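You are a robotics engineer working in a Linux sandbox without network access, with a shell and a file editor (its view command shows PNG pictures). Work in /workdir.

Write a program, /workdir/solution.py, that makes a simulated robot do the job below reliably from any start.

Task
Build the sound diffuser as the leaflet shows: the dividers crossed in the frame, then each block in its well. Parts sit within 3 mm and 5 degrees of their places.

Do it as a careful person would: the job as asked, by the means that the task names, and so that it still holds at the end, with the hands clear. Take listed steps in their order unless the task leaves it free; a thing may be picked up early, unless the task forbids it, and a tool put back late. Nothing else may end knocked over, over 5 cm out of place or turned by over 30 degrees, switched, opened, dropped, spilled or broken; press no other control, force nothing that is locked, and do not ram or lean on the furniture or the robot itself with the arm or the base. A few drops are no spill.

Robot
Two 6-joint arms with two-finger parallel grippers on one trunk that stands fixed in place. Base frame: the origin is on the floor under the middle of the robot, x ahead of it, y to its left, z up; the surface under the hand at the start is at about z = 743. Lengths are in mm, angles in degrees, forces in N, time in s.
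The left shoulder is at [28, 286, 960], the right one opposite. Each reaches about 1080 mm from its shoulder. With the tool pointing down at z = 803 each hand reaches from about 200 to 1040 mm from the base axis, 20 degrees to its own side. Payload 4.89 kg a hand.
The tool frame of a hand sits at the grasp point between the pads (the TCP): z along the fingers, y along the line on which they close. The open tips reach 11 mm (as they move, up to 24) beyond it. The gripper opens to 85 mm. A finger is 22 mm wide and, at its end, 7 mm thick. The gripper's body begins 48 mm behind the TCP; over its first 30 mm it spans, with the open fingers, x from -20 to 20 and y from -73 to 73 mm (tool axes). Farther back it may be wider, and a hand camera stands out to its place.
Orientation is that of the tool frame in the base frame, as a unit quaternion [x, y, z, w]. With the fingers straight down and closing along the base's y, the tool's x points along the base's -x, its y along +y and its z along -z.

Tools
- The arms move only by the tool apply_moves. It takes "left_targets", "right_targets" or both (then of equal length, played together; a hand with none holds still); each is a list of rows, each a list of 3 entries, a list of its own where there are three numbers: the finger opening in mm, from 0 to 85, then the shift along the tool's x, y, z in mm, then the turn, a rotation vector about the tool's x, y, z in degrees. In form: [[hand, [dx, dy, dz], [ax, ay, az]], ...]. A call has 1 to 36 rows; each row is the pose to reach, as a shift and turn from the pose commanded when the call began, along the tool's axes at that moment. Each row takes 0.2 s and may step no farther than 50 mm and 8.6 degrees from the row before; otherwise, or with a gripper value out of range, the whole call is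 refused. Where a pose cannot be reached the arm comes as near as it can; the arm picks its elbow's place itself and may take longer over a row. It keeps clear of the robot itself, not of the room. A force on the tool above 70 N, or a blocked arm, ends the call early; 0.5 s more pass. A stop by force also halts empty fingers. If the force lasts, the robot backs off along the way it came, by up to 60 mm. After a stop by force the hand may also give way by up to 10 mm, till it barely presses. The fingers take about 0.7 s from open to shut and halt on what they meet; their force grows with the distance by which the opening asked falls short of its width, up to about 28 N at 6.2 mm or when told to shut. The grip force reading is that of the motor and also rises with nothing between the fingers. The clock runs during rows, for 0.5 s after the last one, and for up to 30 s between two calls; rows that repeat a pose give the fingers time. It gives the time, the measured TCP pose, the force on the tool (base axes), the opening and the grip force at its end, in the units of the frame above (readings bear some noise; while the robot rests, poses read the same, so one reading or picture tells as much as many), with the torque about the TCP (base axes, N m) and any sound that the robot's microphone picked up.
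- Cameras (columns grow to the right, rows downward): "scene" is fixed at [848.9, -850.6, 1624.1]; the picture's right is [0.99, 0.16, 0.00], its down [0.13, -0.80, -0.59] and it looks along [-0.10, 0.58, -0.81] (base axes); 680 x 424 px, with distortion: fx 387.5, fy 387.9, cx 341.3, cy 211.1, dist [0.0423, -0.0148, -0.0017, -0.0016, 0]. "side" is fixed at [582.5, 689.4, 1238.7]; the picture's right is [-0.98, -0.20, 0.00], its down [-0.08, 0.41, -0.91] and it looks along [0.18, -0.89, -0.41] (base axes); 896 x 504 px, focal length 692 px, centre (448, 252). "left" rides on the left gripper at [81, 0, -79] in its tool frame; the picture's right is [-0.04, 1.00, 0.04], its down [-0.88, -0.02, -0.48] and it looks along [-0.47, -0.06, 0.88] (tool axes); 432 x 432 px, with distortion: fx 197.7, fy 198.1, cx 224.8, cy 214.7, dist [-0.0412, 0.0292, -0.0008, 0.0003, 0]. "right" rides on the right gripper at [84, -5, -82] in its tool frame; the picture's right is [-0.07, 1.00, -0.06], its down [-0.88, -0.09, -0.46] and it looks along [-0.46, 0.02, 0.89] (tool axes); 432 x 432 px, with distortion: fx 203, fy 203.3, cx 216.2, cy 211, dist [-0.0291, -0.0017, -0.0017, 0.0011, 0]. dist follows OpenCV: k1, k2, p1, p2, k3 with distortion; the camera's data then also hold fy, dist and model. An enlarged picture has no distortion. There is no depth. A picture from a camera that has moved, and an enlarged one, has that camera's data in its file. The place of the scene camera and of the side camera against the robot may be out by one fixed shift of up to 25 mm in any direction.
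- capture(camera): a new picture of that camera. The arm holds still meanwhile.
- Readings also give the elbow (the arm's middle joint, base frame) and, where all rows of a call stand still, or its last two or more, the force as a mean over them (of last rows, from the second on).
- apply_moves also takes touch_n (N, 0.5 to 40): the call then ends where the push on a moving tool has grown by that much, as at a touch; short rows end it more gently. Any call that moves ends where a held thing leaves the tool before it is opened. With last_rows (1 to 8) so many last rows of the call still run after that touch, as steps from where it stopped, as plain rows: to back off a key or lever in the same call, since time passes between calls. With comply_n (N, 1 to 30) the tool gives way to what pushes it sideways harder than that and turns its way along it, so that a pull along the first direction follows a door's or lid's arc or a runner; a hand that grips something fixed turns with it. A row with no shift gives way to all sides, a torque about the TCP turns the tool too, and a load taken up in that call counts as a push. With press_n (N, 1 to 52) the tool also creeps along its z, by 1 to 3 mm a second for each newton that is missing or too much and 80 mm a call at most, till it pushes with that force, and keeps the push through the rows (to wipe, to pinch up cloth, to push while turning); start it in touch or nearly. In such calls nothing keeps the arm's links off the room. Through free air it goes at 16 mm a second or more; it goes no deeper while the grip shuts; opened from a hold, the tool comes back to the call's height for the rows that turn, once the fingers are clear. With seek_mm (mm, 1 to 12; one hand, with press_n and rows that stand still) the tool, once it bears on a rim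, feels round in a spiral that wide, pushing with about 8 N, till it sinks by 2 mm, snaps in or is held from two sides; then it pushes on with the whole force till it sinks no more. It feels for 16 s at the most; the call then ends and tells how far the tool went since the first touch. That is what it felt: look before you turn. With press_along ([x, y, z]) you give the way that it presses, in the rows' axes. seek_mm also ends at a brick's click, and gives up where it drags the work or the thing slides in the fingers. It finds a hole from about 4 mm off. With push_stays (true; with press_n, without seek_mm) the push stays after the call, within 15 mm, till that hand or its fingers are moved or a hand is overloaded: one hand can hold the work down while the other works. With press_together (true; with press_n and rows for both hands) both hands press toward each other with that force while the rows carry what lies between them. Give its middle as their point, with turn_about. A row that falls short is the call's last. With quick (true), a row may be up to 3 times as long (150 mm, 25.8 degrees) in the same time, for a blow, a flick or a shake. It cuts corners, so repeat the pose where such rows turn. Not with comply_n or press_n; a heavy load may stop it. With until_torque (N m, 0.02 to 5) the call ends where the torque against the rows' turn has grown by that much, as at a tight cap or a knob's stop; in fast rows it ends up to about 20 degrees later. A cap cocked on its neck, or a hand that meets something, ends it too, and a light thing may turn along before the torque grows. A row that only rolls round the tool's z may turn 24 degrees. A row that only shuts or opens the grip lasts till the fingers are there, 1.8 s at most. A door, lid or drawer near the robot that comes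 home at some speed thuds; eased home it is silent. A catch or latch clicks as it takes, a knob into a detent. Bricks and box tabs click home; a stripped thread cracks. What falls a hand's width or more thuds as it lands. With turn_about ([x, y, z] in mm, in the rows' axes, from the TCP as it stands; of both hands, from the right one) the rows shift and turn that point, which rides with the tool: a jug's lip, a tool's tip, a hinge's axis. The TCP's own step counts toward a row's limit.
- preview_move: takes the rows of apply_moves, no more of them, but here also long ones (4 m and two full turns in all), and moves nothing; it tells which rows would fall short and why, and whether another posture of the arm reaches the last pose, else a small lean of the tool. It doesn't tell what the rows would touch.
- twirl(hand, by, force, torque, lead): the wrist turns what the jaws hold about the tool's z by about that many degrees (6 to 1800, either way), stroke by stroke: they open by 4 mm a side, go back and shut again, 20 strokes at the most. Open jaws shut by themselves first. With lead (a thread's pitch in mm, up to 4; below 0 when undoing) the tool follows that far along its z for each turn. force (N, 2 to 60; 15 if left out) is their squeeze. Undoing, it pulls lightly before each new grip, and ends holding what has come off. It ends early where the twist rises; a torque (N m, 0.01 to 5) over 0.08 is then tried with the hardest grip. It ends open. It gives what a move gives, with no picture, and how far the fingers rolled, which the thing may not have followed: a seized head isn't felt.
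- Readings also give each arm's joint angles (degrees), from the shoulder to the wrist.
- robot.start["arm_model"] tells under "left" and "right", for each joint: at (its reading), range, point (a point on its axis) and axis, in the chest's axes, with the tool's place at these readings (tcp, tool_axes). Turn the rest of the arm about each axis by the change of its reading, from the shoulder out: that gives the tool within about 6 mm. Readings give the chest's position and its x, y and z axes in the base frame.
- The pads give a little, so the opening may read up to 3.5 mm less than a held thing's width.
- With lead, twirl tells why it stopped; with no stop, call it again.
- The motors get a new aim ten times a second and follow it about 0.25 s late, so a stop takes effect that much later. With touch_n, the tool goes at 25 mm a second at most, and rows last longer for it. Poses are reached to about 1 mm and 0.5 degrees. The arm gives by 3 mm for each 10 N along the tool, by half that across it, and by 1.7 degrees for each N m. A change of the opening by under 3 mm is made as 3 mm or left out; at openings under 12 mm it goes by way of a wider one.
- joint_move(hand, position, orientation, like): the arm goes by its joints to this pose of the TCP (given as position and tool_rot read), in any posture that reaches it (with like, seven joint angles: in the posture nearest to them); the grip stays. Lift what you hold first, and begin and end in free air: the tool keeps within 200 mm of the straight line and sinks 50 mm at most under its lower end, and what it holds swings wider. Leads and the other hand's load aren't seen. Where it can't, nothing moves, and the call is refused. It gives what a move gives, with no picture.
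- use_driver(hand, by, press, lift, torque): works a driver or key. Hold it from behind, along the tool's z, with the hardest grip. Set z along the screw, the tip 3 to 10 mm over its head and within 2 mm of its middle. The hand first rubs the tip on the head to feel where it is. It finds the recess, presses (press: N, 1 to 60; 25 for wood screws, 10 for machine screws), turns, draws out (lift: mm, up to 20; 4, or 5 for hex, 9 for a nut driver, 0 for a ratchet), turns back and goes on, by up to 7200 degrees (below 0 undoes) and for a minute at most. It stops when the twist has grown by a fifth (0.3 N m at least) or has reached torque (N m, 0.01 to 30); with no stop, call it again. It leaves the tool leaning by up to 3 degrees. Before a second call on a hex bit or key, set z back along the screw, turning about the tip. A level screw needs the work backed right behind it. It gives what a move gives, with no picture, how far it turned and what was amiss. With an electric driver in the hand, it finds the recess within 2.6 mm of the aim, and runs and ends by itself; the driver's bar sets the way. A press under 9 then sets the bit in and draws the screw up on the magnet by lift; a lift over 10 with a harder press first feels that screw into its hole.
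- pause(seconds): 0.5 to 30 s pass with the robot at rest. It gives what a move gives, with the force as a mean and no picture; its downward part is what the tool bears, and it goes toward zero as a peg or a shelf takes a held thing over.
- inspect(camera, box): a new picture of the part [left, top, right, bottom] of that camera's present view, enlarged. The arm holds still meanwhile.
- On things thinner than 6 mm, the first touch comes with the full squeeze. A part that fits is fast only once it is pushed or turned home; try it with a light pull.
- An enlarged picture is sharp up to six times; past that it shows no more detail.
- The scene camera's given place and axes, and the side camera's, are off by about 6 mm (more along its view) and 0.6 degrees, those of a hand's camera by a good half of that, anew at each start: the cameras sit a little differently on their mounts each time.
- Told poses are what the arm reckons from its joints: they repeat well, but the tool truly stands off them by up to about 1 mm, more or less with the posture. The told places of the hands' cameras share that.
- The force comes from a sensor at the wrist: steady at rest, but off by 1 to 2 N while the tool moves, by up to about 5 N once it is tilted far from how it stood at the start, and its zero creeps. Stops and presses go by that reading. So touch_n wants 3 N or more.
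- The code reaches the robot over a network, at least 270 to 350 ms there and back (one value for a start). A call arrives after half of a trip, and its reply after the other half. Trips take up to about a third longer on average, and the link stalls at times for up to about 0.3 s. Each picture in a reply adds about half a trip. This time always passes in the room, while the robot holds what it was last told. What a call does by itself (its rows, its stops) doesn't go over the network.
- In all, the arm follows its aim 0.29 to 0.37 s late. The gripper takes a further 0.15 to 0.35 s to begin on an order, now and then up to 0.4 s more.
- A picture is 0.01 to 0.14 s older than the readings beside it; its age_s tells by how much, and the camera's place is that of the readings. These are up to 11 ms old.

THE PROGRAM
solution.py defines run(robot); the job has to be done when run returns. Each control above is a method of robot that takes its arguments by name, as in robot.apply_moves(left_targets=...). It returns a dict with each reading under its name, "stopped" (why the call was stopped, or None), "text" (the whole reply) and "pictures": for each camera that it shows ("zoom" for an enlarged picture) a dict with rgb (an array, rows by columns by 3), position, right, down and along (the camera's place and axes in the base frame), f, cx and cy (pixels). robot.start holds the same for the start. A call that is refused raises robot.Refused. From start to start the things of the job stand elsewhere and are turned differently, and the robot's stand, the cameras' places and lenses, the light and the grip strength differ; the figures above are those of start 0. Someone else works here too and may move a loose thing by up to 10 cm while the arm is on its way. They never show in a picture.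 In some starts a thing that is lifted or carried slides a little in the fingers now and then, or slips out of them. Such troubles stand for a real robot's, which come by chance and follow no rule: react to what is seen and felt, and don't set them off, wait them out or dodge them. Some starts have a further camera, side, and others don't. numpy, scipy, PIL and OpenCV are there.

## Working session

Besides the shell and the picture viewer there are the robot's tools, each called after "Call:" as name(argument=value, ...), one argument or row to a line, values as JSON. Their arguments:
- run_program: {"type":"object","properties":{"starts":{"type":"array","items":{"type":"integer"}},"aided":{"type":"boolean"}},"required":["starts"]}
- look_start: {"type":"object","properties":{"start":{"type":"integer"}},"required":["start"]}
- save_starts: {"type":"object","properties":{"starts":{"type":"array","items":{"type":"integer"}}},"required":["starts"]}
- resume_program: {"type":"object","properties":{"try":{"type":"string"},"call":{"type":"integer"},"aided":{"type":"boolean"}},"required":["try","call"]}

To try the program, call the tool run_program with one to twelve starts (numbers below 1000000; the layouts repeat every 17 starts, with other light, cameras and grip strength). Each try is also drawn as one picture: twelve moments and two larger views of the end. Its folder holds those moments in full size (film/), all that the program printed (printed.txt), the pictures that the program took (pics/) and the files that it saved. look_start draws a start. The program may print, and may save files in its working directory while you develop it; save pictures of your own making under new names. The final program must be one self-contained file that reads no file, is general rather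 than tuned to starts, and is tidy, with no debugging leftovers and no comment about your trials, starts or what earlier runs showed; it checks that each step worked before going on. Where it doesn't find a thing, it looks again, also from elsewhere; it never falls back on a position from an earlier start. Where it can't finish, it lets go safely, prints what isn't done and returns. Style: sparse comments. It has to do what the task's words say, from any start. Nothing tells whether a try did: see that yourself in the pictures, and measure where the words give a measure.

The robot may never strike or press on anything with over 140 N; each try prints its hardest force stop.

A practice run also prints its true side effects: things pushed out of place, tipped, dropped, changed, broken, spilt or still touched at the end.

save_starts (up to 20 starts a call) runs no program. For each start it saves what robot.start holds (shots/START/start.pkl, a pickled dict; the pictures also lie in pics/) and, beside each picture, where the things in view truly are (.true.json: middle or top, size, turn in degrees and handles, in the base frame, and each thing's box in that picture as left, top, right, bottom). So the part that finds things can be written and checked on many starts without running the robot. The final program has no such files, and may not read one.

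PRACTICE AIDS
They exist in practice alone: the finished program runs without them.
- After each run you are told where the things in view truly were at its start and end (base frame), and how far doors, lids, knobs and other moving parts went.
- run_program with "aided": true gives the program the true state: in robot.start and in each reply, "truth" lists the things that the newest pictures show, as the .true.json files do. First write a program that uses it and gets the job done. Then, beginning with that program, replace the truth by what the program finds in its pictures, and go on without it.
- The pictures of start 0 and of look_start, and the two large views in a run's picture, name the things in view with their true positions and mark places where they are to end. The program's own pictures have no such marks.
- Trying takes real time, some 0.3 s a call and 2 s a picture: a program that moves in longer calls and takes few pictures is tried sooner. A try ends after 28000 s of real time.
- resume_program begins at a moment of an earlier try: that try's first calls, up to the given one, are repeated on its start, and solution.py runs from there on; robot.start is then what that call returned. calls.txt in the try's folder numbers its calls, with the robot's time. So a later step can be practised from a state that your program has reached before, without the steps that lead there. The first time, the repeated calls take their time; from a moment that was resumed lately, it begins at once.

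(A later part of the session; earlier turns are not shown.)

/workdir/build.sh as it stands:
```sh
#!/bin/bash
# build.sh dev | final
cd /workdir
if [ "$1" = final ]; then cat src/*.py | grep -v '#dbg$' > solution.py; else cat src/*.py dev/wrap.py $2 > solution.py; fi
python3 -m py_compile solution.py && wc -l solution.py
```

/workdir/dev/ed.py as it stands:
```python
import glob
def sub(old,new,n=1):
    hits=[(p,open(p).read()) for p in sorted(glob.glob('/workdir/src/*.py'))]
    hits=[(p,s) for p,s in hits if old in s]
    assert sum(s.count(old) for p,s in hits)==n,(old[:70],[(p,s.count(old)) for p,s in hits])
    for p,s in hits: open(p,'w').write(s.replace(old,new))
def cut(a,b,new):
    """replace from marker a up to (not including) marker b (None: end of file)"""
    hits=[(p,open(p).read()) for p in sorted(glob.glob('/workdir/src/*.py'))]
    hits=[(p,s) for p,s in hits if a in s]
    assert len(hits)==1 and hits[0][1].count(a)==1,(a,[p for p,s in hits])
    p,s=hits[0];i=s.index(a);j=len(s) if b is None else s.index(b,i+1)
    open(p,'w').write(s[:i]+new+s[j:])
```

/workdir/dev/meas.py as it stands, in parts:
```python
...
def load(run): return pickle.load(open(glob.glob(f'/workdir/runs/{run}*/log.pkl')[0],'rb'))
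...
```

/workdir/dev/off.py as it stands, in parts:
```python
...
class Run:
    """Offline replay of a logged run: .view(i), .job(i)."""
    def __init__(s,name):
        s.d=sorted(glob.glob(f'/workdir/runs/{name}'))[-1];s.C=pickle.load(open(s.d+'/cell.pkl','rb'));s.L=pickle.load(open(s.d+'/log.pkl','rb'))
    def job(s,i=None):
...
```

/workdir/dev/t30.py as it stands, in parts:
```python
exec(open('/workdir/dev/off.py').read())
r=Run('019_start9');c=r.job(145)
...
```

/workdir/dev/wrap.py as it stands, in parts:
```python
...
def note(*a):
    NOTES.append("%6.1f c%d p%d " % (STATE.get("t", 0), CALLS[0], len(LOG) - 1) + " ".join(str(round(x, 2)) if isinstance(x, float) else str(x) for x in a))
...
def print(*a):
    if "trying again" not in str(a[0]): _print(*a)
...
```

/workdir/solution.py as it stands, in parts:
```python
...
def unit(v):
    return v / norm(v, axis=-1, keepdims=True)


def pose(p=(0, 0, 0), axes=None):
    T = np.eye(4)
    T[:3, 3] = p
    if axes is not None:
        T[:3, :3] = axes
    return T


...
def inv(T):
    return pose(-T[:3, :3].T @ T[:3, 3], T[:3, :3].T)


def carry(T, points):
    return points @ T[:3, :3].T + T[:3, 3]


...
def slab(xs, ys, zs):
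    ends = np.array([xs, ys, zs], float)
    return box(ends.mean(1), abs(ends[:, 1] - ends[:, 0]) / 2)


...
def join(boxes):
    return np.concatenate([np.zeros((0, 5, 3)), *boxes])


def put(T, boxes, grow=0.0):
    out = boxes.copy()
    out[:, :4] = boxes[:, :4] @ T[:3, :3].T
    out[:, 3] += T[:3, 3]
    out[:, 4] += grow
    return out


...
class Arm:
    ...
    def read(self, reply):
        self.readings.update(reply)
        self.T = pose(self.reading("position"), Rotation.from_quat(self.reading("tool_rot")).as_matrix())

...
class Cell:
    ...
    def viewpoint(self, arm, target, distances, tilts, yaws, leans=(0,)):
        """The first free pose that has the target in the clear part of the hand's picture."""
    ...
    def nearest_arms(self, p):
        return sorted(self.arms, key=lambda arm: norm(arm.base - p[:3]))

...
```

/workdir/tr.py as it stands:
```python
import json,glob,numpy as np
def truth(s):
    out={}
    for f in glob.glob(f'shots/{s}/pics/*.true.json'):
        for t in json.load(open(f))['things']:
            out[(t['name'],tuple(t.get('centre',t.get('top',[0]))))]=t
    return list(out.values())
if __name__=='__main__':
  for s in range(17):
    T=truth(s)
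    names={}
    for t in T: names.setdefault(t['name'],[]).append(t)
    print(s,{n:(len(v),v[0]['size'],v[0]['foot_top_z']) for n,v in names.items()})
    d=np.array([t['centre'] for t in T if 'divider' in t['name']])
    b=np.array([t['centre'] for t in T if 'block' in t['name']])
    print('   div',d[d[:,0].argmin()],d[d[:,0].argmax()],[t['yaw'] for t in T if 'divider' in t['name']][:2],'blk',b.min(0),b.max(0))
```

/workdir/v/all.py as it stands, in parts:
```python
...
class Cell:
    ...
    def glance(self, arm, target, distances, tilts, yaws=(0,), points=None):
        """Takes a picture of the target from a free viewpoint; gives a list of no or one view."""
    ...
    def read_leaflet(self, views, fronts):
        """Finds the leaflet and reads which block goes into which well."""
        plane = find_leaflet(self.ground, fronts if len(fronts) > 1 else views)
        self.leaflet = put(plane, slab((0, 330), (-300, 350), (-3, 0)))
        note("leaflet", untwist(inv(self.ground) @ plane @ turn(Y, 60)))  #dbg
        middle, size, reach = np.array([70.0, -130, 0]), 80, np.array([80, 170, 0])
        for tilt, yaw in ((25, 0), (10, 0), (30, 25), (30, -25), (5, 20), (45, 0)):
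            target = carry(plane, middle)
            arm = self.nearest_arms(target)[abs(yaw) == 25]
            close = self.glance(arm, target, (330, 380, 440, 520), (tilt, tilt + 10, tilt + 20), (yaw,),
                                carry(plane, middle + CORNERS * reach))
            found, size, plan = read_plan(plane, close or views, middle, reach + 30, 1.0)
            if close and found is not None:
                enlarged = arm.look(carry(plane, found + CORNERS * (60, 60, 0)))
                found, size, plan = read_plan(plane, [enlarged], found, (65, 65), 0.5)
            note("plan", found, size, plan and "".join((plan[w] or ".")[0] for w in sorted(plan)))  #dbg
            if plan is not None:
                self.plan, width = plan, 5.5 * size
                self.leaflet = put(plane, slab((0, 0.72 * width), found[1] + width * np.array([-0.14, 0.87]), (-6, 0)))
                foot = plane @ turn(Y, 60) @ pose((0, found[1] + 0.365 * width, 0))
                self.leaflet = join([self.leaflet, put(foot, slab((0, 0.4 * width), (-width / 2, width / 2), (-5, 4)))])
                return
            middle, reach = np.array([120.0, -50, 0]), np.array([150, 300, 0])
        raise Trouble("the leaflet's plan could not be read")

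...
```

View /workdir/runs/020_start132/film.png

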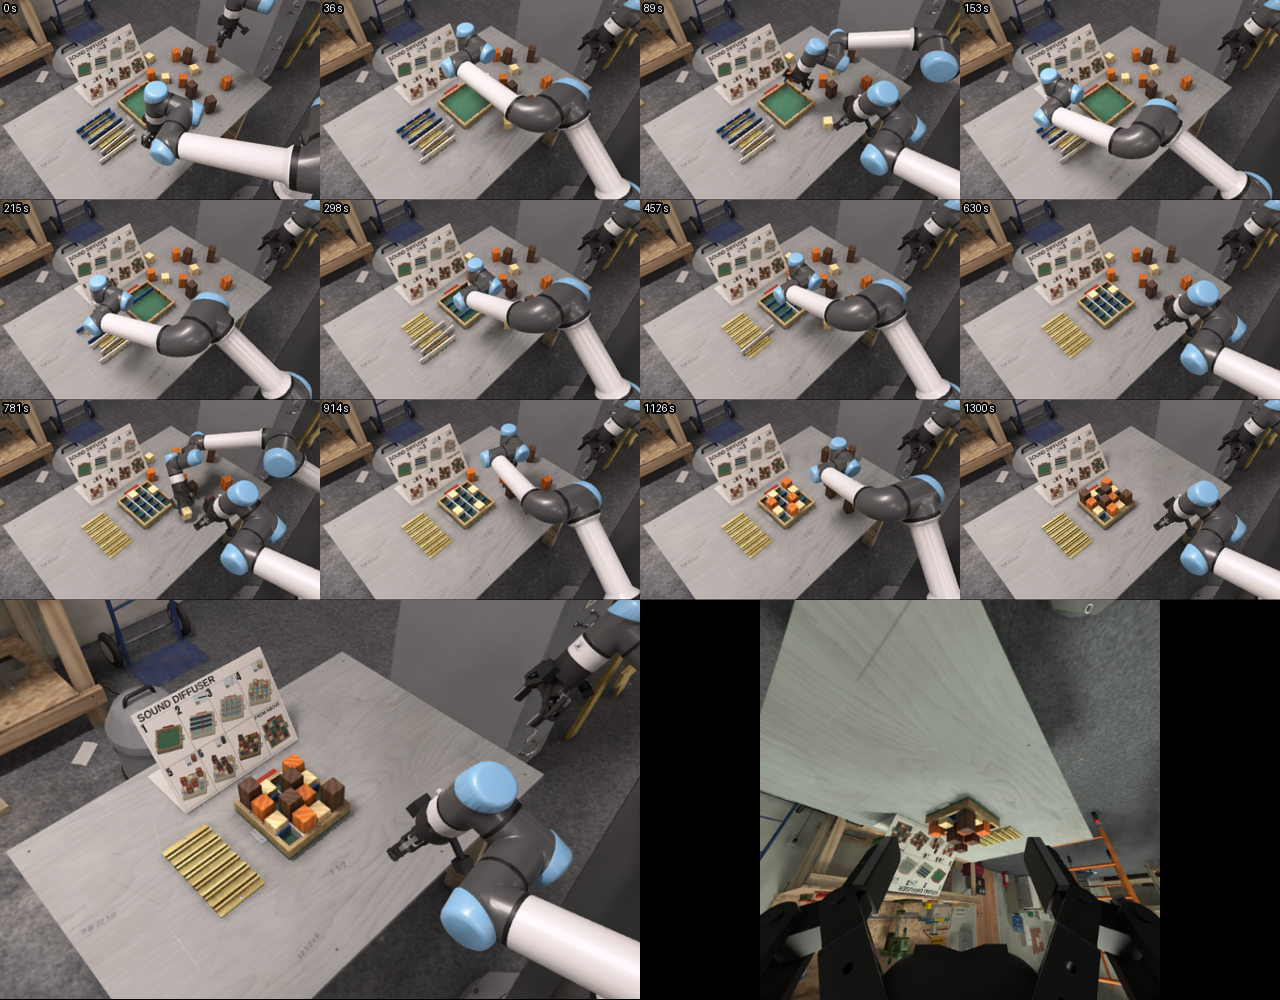

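View /workdir/runs/020_start141/film.png

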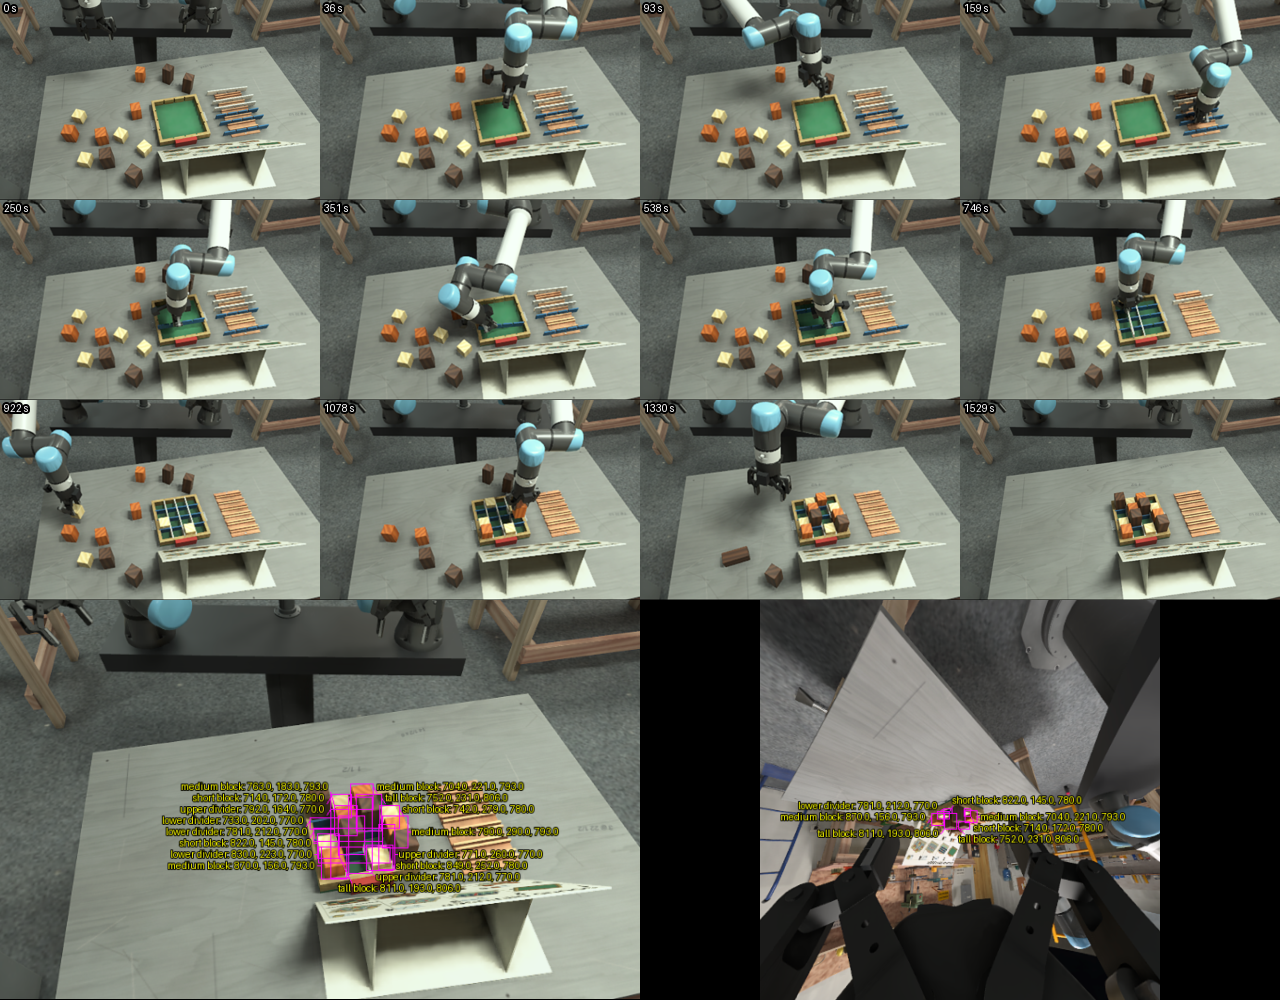

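```bash
cd /workdir && cat runs/020_start132/pics/928_zoom.json; echo; cat > dev/endtile.py <<'EOF'
import sys,glob,json,cv2,numpy as np
ims=[]
for d in sorted(glob.glob(f'/workdir/runs/{sys.argv[1]}')):
    fs=sorted(glob.glob(d+'/pics/*_zoom.png'),key=lambda f:int(f.split('/')[-1].split('_')[0]))
    J=[json.load(open(f[:-3]+'json')) for f in fs[:45]]
    k=next(i for i in range(3,45) if np.allclose(J[i]['position'],J[i-1]['position'],atol=1))
    a,b=cv2.imread(fs[k]),cv2.imread(fs[-2])
    a,b=[cv2.resize(cv2.rotate(np.uint8(255*(x/255)**0.7),cv2.ROTATE_180),(300,300),interpolation=cv2.INTER_AREA) for x in (a,b)]
    im=np.hstack([a,b]);cv2.putText(im,d.split('start')[-1],(4,18),0,0.7,(0,0,255),2);ims.append(im)
while len(ims)%3: ims.append(ims[0]*0)
cv2.imwrite('/workdir/v/a.png',np.vstack([np.hstack(ims[i:i+3]) for i in range(0,len(ims),3)]))
EOF
python3 dev/endtile.py '020_*'
```

```text
{"position": [780.4, 169.4, 1052.9], "right": [0.203, 0.9781, 0.046], "down": [0.8869, -0.2036, 0.4146], "along": [0.415, -0.0433, -0.9088], "f": 375.4, "cx": 248.7, "cy": 312.2, "age_s": 0.037}
```

View /workdir/v/a.png

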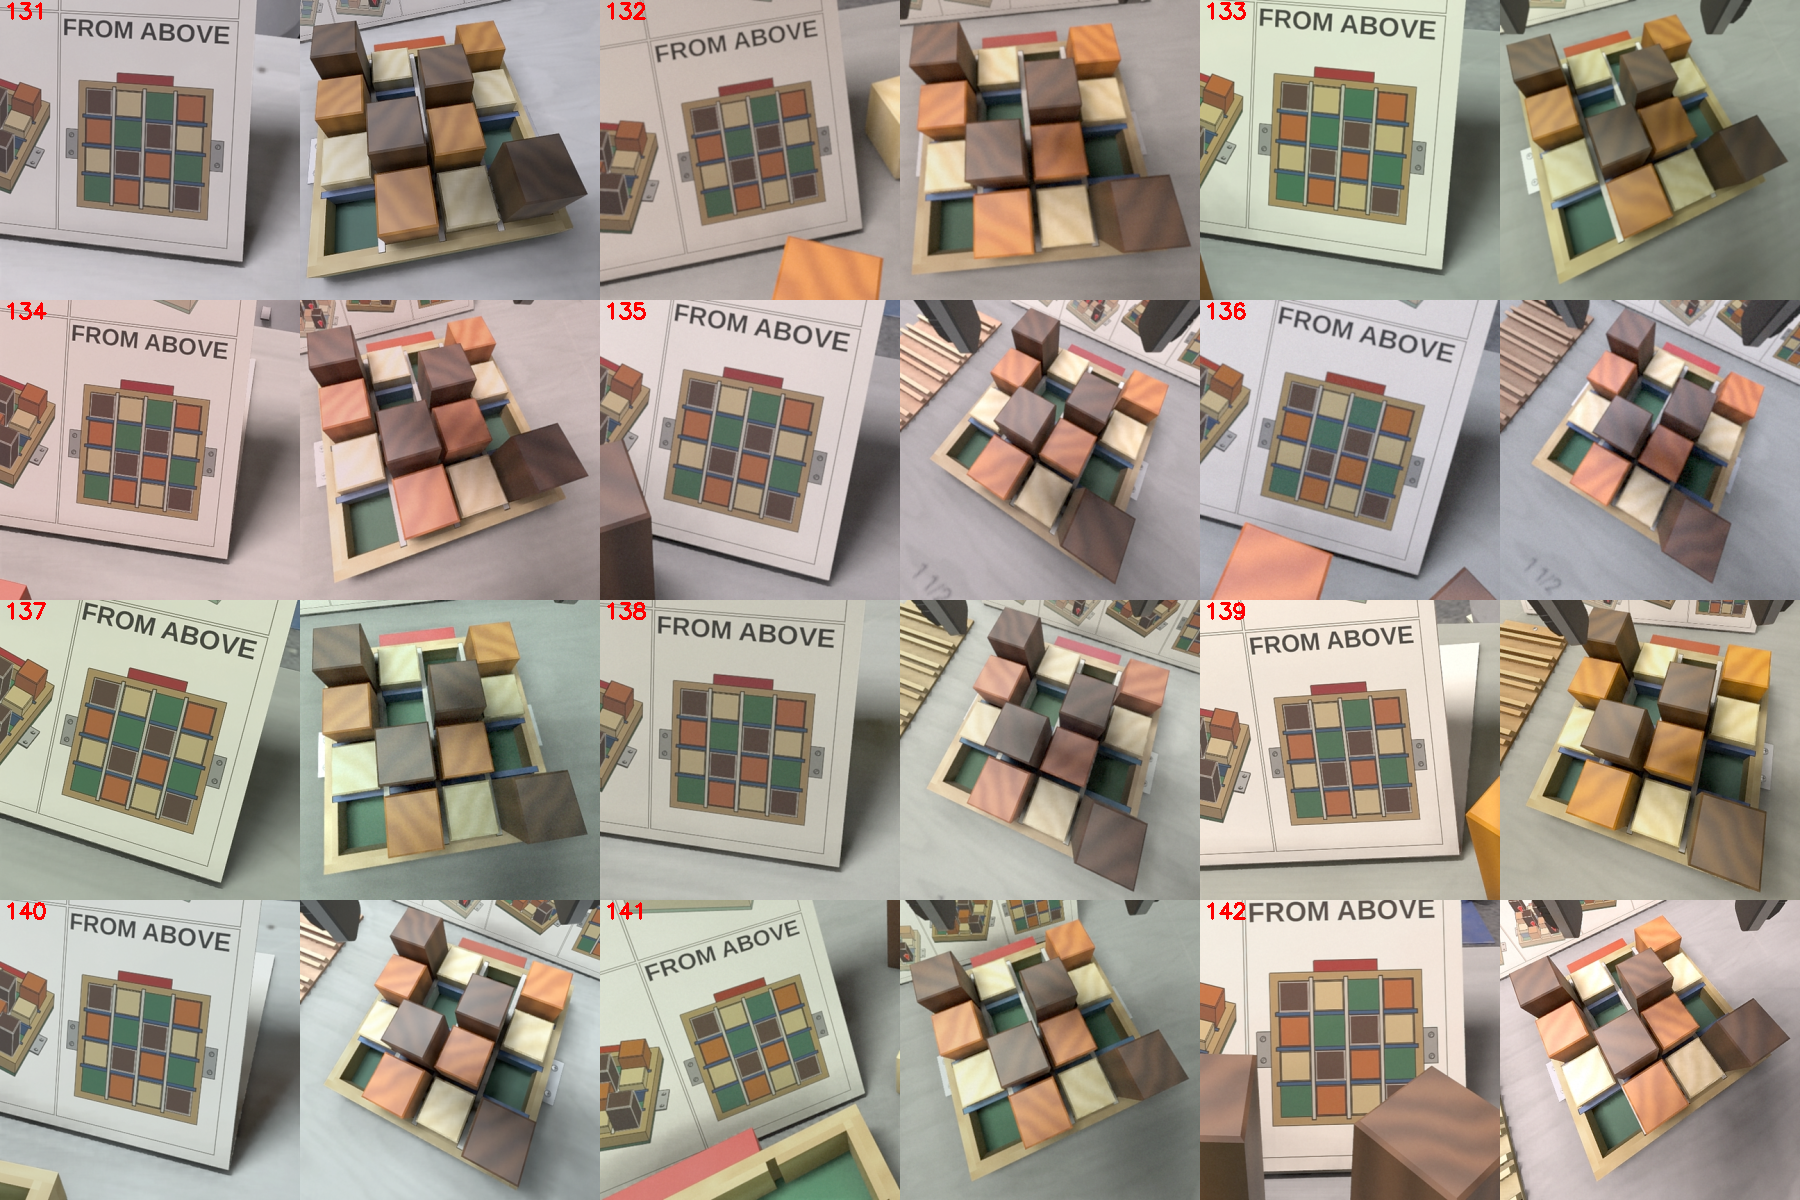

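```bash
cd /workdir && cat > dev/ptile.py <<'EOF'
import sys,glob,json,cv2,numpy as np
d=f'/workdir/runs/{sys.argv[1]}'
fs=sorted(glob.glob(d+'/pics/*_zoom.png'),key=lambda f:int(f.split('/')[-1].split('_')[0]))
S=int(sys.argv[3]);nc=int(sys.argv[4]);ims=[]
for i in eval(sys.argv[2]):
    x=cv2.imread(fs[i]);im=cv2.resize(cv2.rotate(np.uint8(255*(x/255)**0.7),cv2.ROTATE_180),(S,S),interpolation=cv2.INTER_AREA)
    cv2.putText(im,'%d %s'%(i,fs[i].split('/')[-1][:-9]),(4,18),0,0.6,(0,0,255),2);ims.append(im)
while len(ims)%nc: ims.append(ims[0]*0)
cv2.imwrite(sys.argv[5] if len(sys.argv)>5 else '/workdir/v/a.png',np.vstack([np.hstack(ims[i:i+nc]) for i in range(0,len(ims),nc)]))
EOF
python3 dev/ptile.py 020_start142 "range(18,30)" 260 6 v/a.png; python3 dev/ptile.py 020_start141 "range(20,140,4)" 260 6 v/b.png
```

```text
(no output)
```

View /workdir/v/a.png

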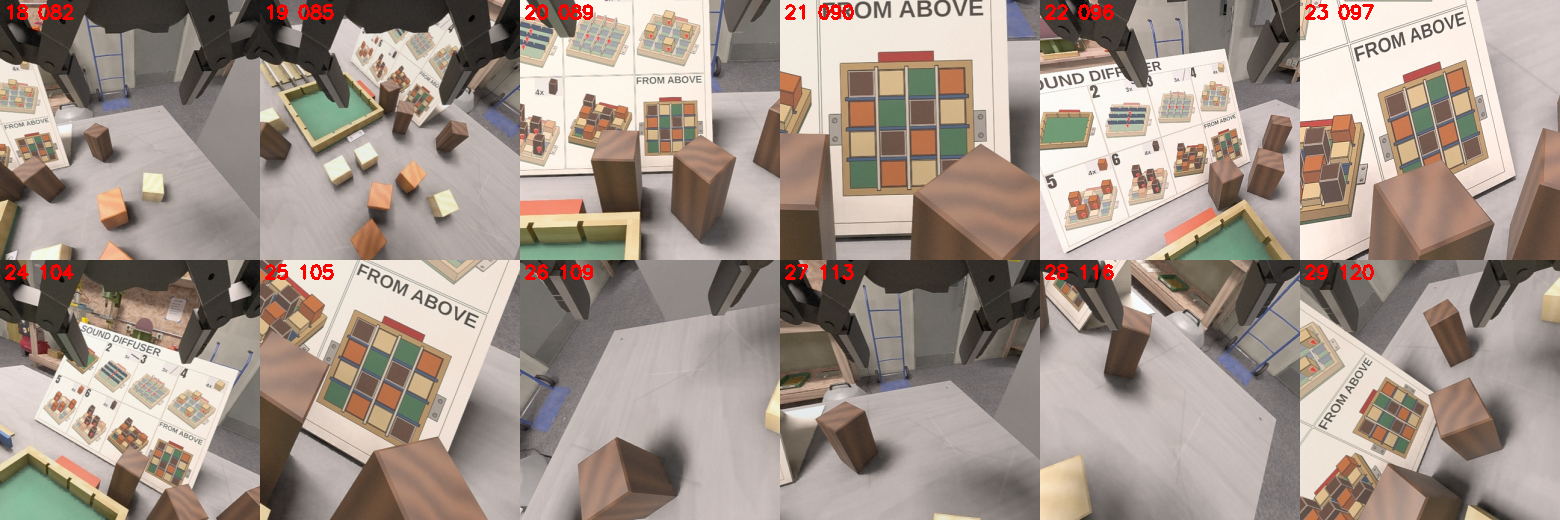

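View /workdir/v/b.png

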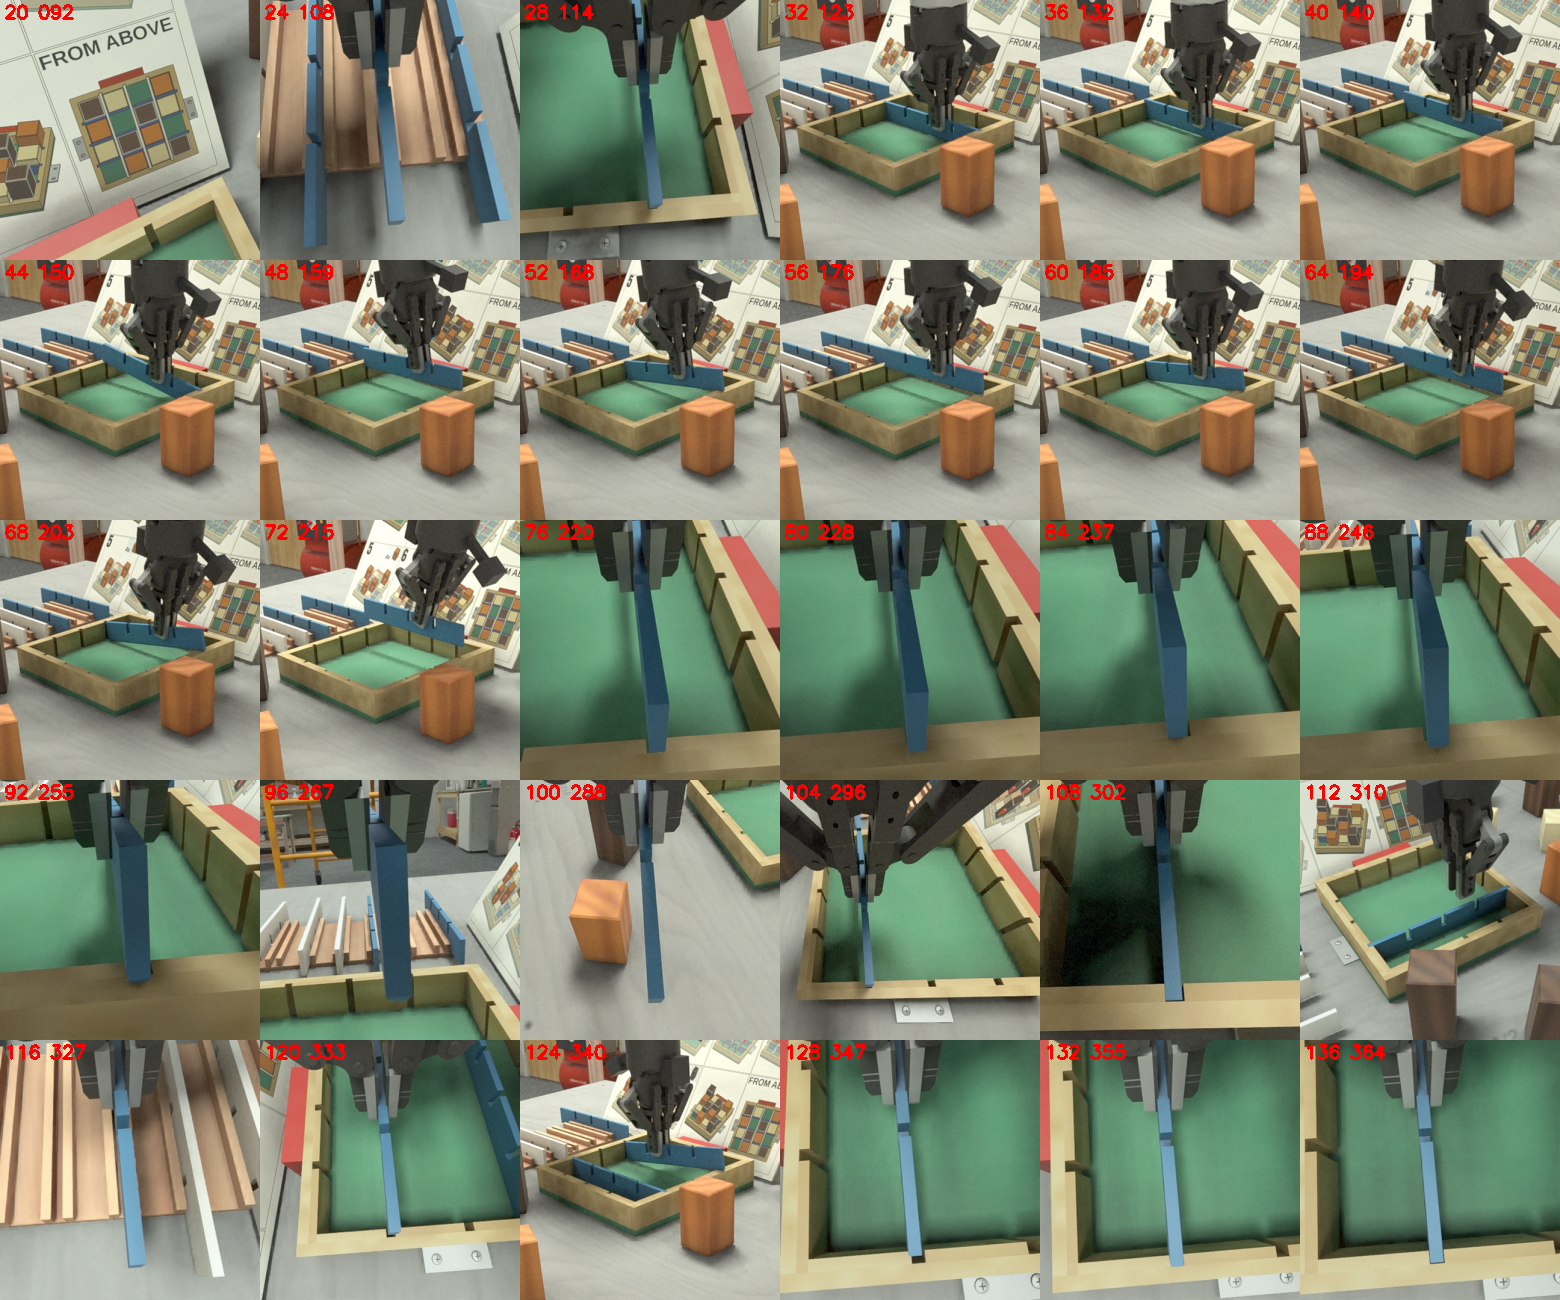

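```bash
cd /workdir && cp solution.py dev/solution_020.py && cat > dev/t31.py <<'EOF'
exec(open('/workdir/dev/off.py').read())
import os
for d in sorted(glob.glob('/workdir/runs/013_*')+glob.glob('/workdir/runs/017_*')):
    if not os.path.exists(d+'/cell.pkl'): continue
    r=Run(d.split('/')[-1]);c=r.job()
    if len(c.leaflet)<2: continue
    c.parts=[];c.surveyed=False
    b=c.leaflet[0];width=b[4,0]*2/0.72
    plane=pose(b[3]-b[0]*b[4,0]+b[2]*3,b[:3].T)
    yoff=carry(inv(plane),c.frame[:3,3])[1];plane=plane@pose((0,yoff,0))
    c.leaflet=put(plane, slab((0, 330), (-300, 350), (-3, 0)))
    target=carry(plane,np.array([70,-yoff-0.365*width,0]))
    out=[]
    for tilt,yaw in ((25,0),(10,0),(0,-60),(0,60),(0,-90),(0,90),(-20,0),(10,-60),(10,60)):
        s=''
        for arm in c.nearest_arms(target):
            T=c.viewpoint(arm,target,(330,380,440,520),(tilt,tilt+10,tilt+20),(yaw,))
            if T is None: s+='   --  '
            else:
                v=carry(inv(c.ground),(T@arm.camera)[:3,3])-carry(inv(c.ground),target)
                s+=' %2.0f/%3.0f'%(np.degrees(np.arctan2(v[2],-v[0])),np.degrees(np.arcsin(unit(v)[1])))
        out.append(s)
    print(d[-3:],'|'.join(out))
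EOF
cd dev && python3 t31.py
```

```text
102  52/ -5 29/ 14| 57/ -4   --  | 63/  8   --  | 65/-15   --  | 69/ 10   --  | 71/-16   --  |   --     --  | 63/  8   --  | 65/-15   --  
103  52/-11 45/ 16| 57/-10 50/ 15| 58/  4   --  | 69/-18   --  | 64/  9   --  |   --     --  |   --     --  | 58/  4 61/ 22| 69/-18 51/  3
105  53/ -6 32/ 18| 68/ -3 48/ 16| 73/  8   --  | 75/-13   --  | 79/ 10   --  | 81/-15   --  |   --     --  | 73/  8   --  | 75/-13 49/  1
107  52/ 14 42/ -9| 66/ 10 47/ -8| 79/ 19   --  | 68/ -6   --  | 87/ 17   --  | 74/-11   --  |   --     --  | 79/ 19 53/  4| 68/ -6 55/-20
108  45/  2 45/ 24| 50/  2 50/ 22|   --     --  |   --     --  |   --     --  |   --     --  |   --     --  | 57/  9 64/ 29| 54/ -7 51/  7
109  50/ 17 48/ -3| 45/ 19 43/ -4|   --     --  | 55/ -2 61/-18|   --     --  |   --     --  |   --     --  | 61/ 29 53/ 10| 46/  1 51/-19
111  49/  9 38/ 30| 54/  8   --  | 67/ 20   --  | 57/ -8   --  | 76/ 19   --  | 64/-14   --  |   --     --  | 67/ 20   --  | 57/ -8   --  
114  57/-13 41/  8| 52/-14 46/  7| 61/ -1   --  |   --     --  | 64/  4   --  |   --     --  |   --     --  | 61/ -1 53/ 20| 62/-19   --  
115  47/-14 49/  7| 52/-12 44/  7|   --     --  |   --     --  |   --     --  |   --     --  |   --     --  | 56/ -3 54/ 20| 58/-20 49/ -8
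116  51/ -7 44/ 17| 46/ -7 49/ 15|   --     --  |   --     --  |   --     --  |   --     --  |   --     --  | 50/  6 59/ 24| 56/-18 52/  2
117  50/ -4 48/ 16| 45/ -5 43/ 17|   --     --  | 62/-17 55/ -4|   --     --  | 69/-20   --  |   --     --  | 54/  7 60/ 28| 52/-19 46/ -2
118  51/ -8 37/ 11| 56/ -7 42/ 10| 62/  6   --  | 74/-16   --  | 69/  9   --  | 82/-17   --  |   --     --  | 62/  6 54/ 25| 74/-16 48/ -7
119  48/ -8 31/ 18| 53/ -7   --  | 58/ 10   --  | 65/-20   --  | 66/ 14   --  | 75/-20   --  |   --     --  | 58/ 10   --  | 65/-20   --  
120  55/ -9 39/ 12| 60/ -8 44/ 11| 61/  3   --  | 69/-15   --  | 66/  7   --  | 75/-15   --  |   --     --  | 61/  3 54/ 25| 69/-15 52/ -4
121  48/ -9 32/ 15| 63/ -6 47/ 12| 69/ 11   --  | 75/-19   --  | 77/ 15   --  | 84/-19   --  |   --     --  | 69/ 11 57/ 23| 75/-19   --  
122  48/ -9 31/ 12| 63/ -6 46/ 10| 68/ 11   --  | 75/-19   --  | 76/ 15   --  | 84/-19   --  |   --     --  | 68/ 11 54/ 22| 75/-19   --  
123  52/-10 44/ 14| 66/ -7 49/ 13| 70/  7   --  | 77/-17   --  | 76/ 11   --  | 85/-16   --  |   --     --  | 70/  7 59/ 22| 77/-17 52/  1
124  49/ 10 42/-11| 63/  6 47/-10| 74/ 19   --  | 69/-10   --  | 84/ 20   --  | 68/-11   --  |   --     --  | 74/ 19 52/  3| 69/-10 56/-20
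125  44/  3 42/ 28| 49/  3 47/ 26|   --     --  |   --     --  |   --     --  |   --     --  |   --     --  | 57/ 11 67/ 34| 52/ -8 46/  8
126  56/ 16 43/-12| 51/ 18 48/-11|   --   58/  4| 60/  2   --  |   --     --  | 64/ -3   --  |   --     --  | 63/ 23 48/  3| 50/  5 60/-19
127  49/ -9 37/ 10| 44/-10 42/  9|   --     --  | 65/-21   --  |   --     --  |   --     --  |   --     --  | 51/  5 53/ 24| 55/-23 50/ -7
128  48/  4 32/ 34| 53/  4   --  | 62/ 18   --  | 61/-11   --  | 71/ 19   --  | 69/-14   --  |   --     --  | 62/ 18   --  | 61/-11   --  
130  56/ -5 35/ 13| 61/ -4   --  | 65/  4   --  | 67/-11   --  | 79/  8   --  | 72/-12   --  |   --     --  | 65/  4   --  | 67/-11   --  
```

```bash
cd /workdir && cat dev/wrap.py | head -70; python3 - <<'EOF'
exec(open('dev/ed.py').read())
sub('''        for tilt, yaw in ((25, 0), (10, 0), (30, 25), (30, -25), (5, 20), (45, 0)):
            target = carry(plane, middle)
            arm = self.nearest_arms(target)[abs(yaw) == 25]
            close = self.glance(arm, target, (330, 380, 440, 520), (tilt, tilt + 10, tilt + 20), (yaw,),
''','''        sides = ((25, 0), (0, -60), (0, 60), (0, -90), (0, 90), (10, 0), (20, -60), (20, 60))
        for arm, (tilt, yaw) in product(self.nearest_arms(carry(plane, middle)), sides):
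            close = self.glance(arm, carry(plane, middle), (330, 380, 440, 520), (tilt, tilt + 10, tilt + 20), (yaw,),
''',1)
EOF
cat > dev/hook_plan.py <<'EOF'
_rp=read_plan;_n=[0]
def read_plan(plane,views,middle,reach,step):
    f,s,p=_rp(plane,views,middle,reach,step)
    note("RP",step,len(views),f,s,p and "".join((p[w] or ".")[0] for w in sorted(p)))
    if step==0.5: _n[0]+=1
    if step==0.5 and _n[0]<4 or len(views)>1: p=None
    return f,s,p
EOF
./build.sh dev dev/hook_plan.py
```

```text
import pickle as _pk, time as _tm, traceback as _tb
np.set_printoptions(precision=2, suppress=True, linewidth=200)
JOB, LOG, NOTES, STATE, CALLS = [], [], [], {}, [0]
def note(*a):
    NOTES.append("%6.1f c%d p%d " % (STATE.get("t", 0), CALLS[0], len(LOG) - 1) + " ".join(str(round(x, 2)) if isinstance(x, float) else str(x) for x in a))
def snap(c):
    return dict(frame=c.frame, scale=c.scale, leaflet=c.leaflet, rack=c.rack, plan=c.plan, surveyed=c.surveyed,
                parts=[(p.kind, p.T, p.seat, p.holder and p.holder.name) for p in c.parts],
                arms=[dict(mount=a.mount, mount_error=a.mount_error, neutral=a.neutral, hold=a.hold, opening=a.opening) for a in c.arms])
class Wrap:
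    def __init__(s, r):
        s.r, s.start, s.Refused = r, r.start, r.Refused
        s.keep(r.start)
    def keep(s, r):
        STATE.update({k: v for k, v in r.items() if k not in ("pictures", "arm_model", "scene", "left", "right", "side", "zoom")})
        extra = {k: v for k, v in r.items() if not k.startswith(("left", "right", "chest")) and k not in ("pictures", "arm_model", "scene", "side", "zoom", "text", "t", "truth", "every row is in reach") and v is not None}
        extra.update({k: v for k, v in r.items() if k.startswith(("left ", "right ")) and "joints allow" not in k})
        if extra: note("  !!", str(extra)[:260])
        return r
    def __getattr__(s, n):
        def call(**k):
            CALLS[0] += 1
            return s.keep(getattr(s.r, n)(**k))
        return call
    def inspect(s, camera, box):
        CALLS[0] += 1
        r = s.r.inspect(camera=camera, box=box); p = dict(r["pictures"]["zoom"])
        p["enc"] = cv2.imencode(".jpg", p.pop("rgb"), [cv2.IMWRITE_JPEG_QUALITY, 97, cv2.IMWRITE_JPEG_SAMPLING_FACTOR, cv2.IMWRITE_JPEG_SAMPLING_FACTOR_444])[1]
        p.update(cam=camera, tag="%.0f" % STATE["t"], call=CALLS[0], state=dict(STATE), truth=r.get("truth"), job=snap(JOB[0])); LOG.append(p)
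        return r
_run = run
_print = print
def print(*a):
    if "trying again" not in str(a[0]): _print(*a)
def run(robot):
    try:
        _run(Wrap(robot))
    except Exception:
        note(_tb.format_exc()); print(_tb.format_exc()[-350:])
    finally:
        open("notes.txt", "w").write("\n".join(NOTES) + "\n")
        _pk.dump(LOG, open("log.pkl", "wb"))
        st = {k: v for k, v in robot.start.items() if k not in ("scene", "left", "right", "side")}
        st["pictures"] = {k: v for k, v in st["pictures"].items() if k in ("left", "right")}
        _pk.dump(dict(snap(JOB[0]), start=st, sc=SC), open("cell.pkl", "wb"))
        print("cpu %.0f" % _tm.process_time(), "seated", sum(p.seat is not None for p in JOB[0].parts))
2186 solution.py
```

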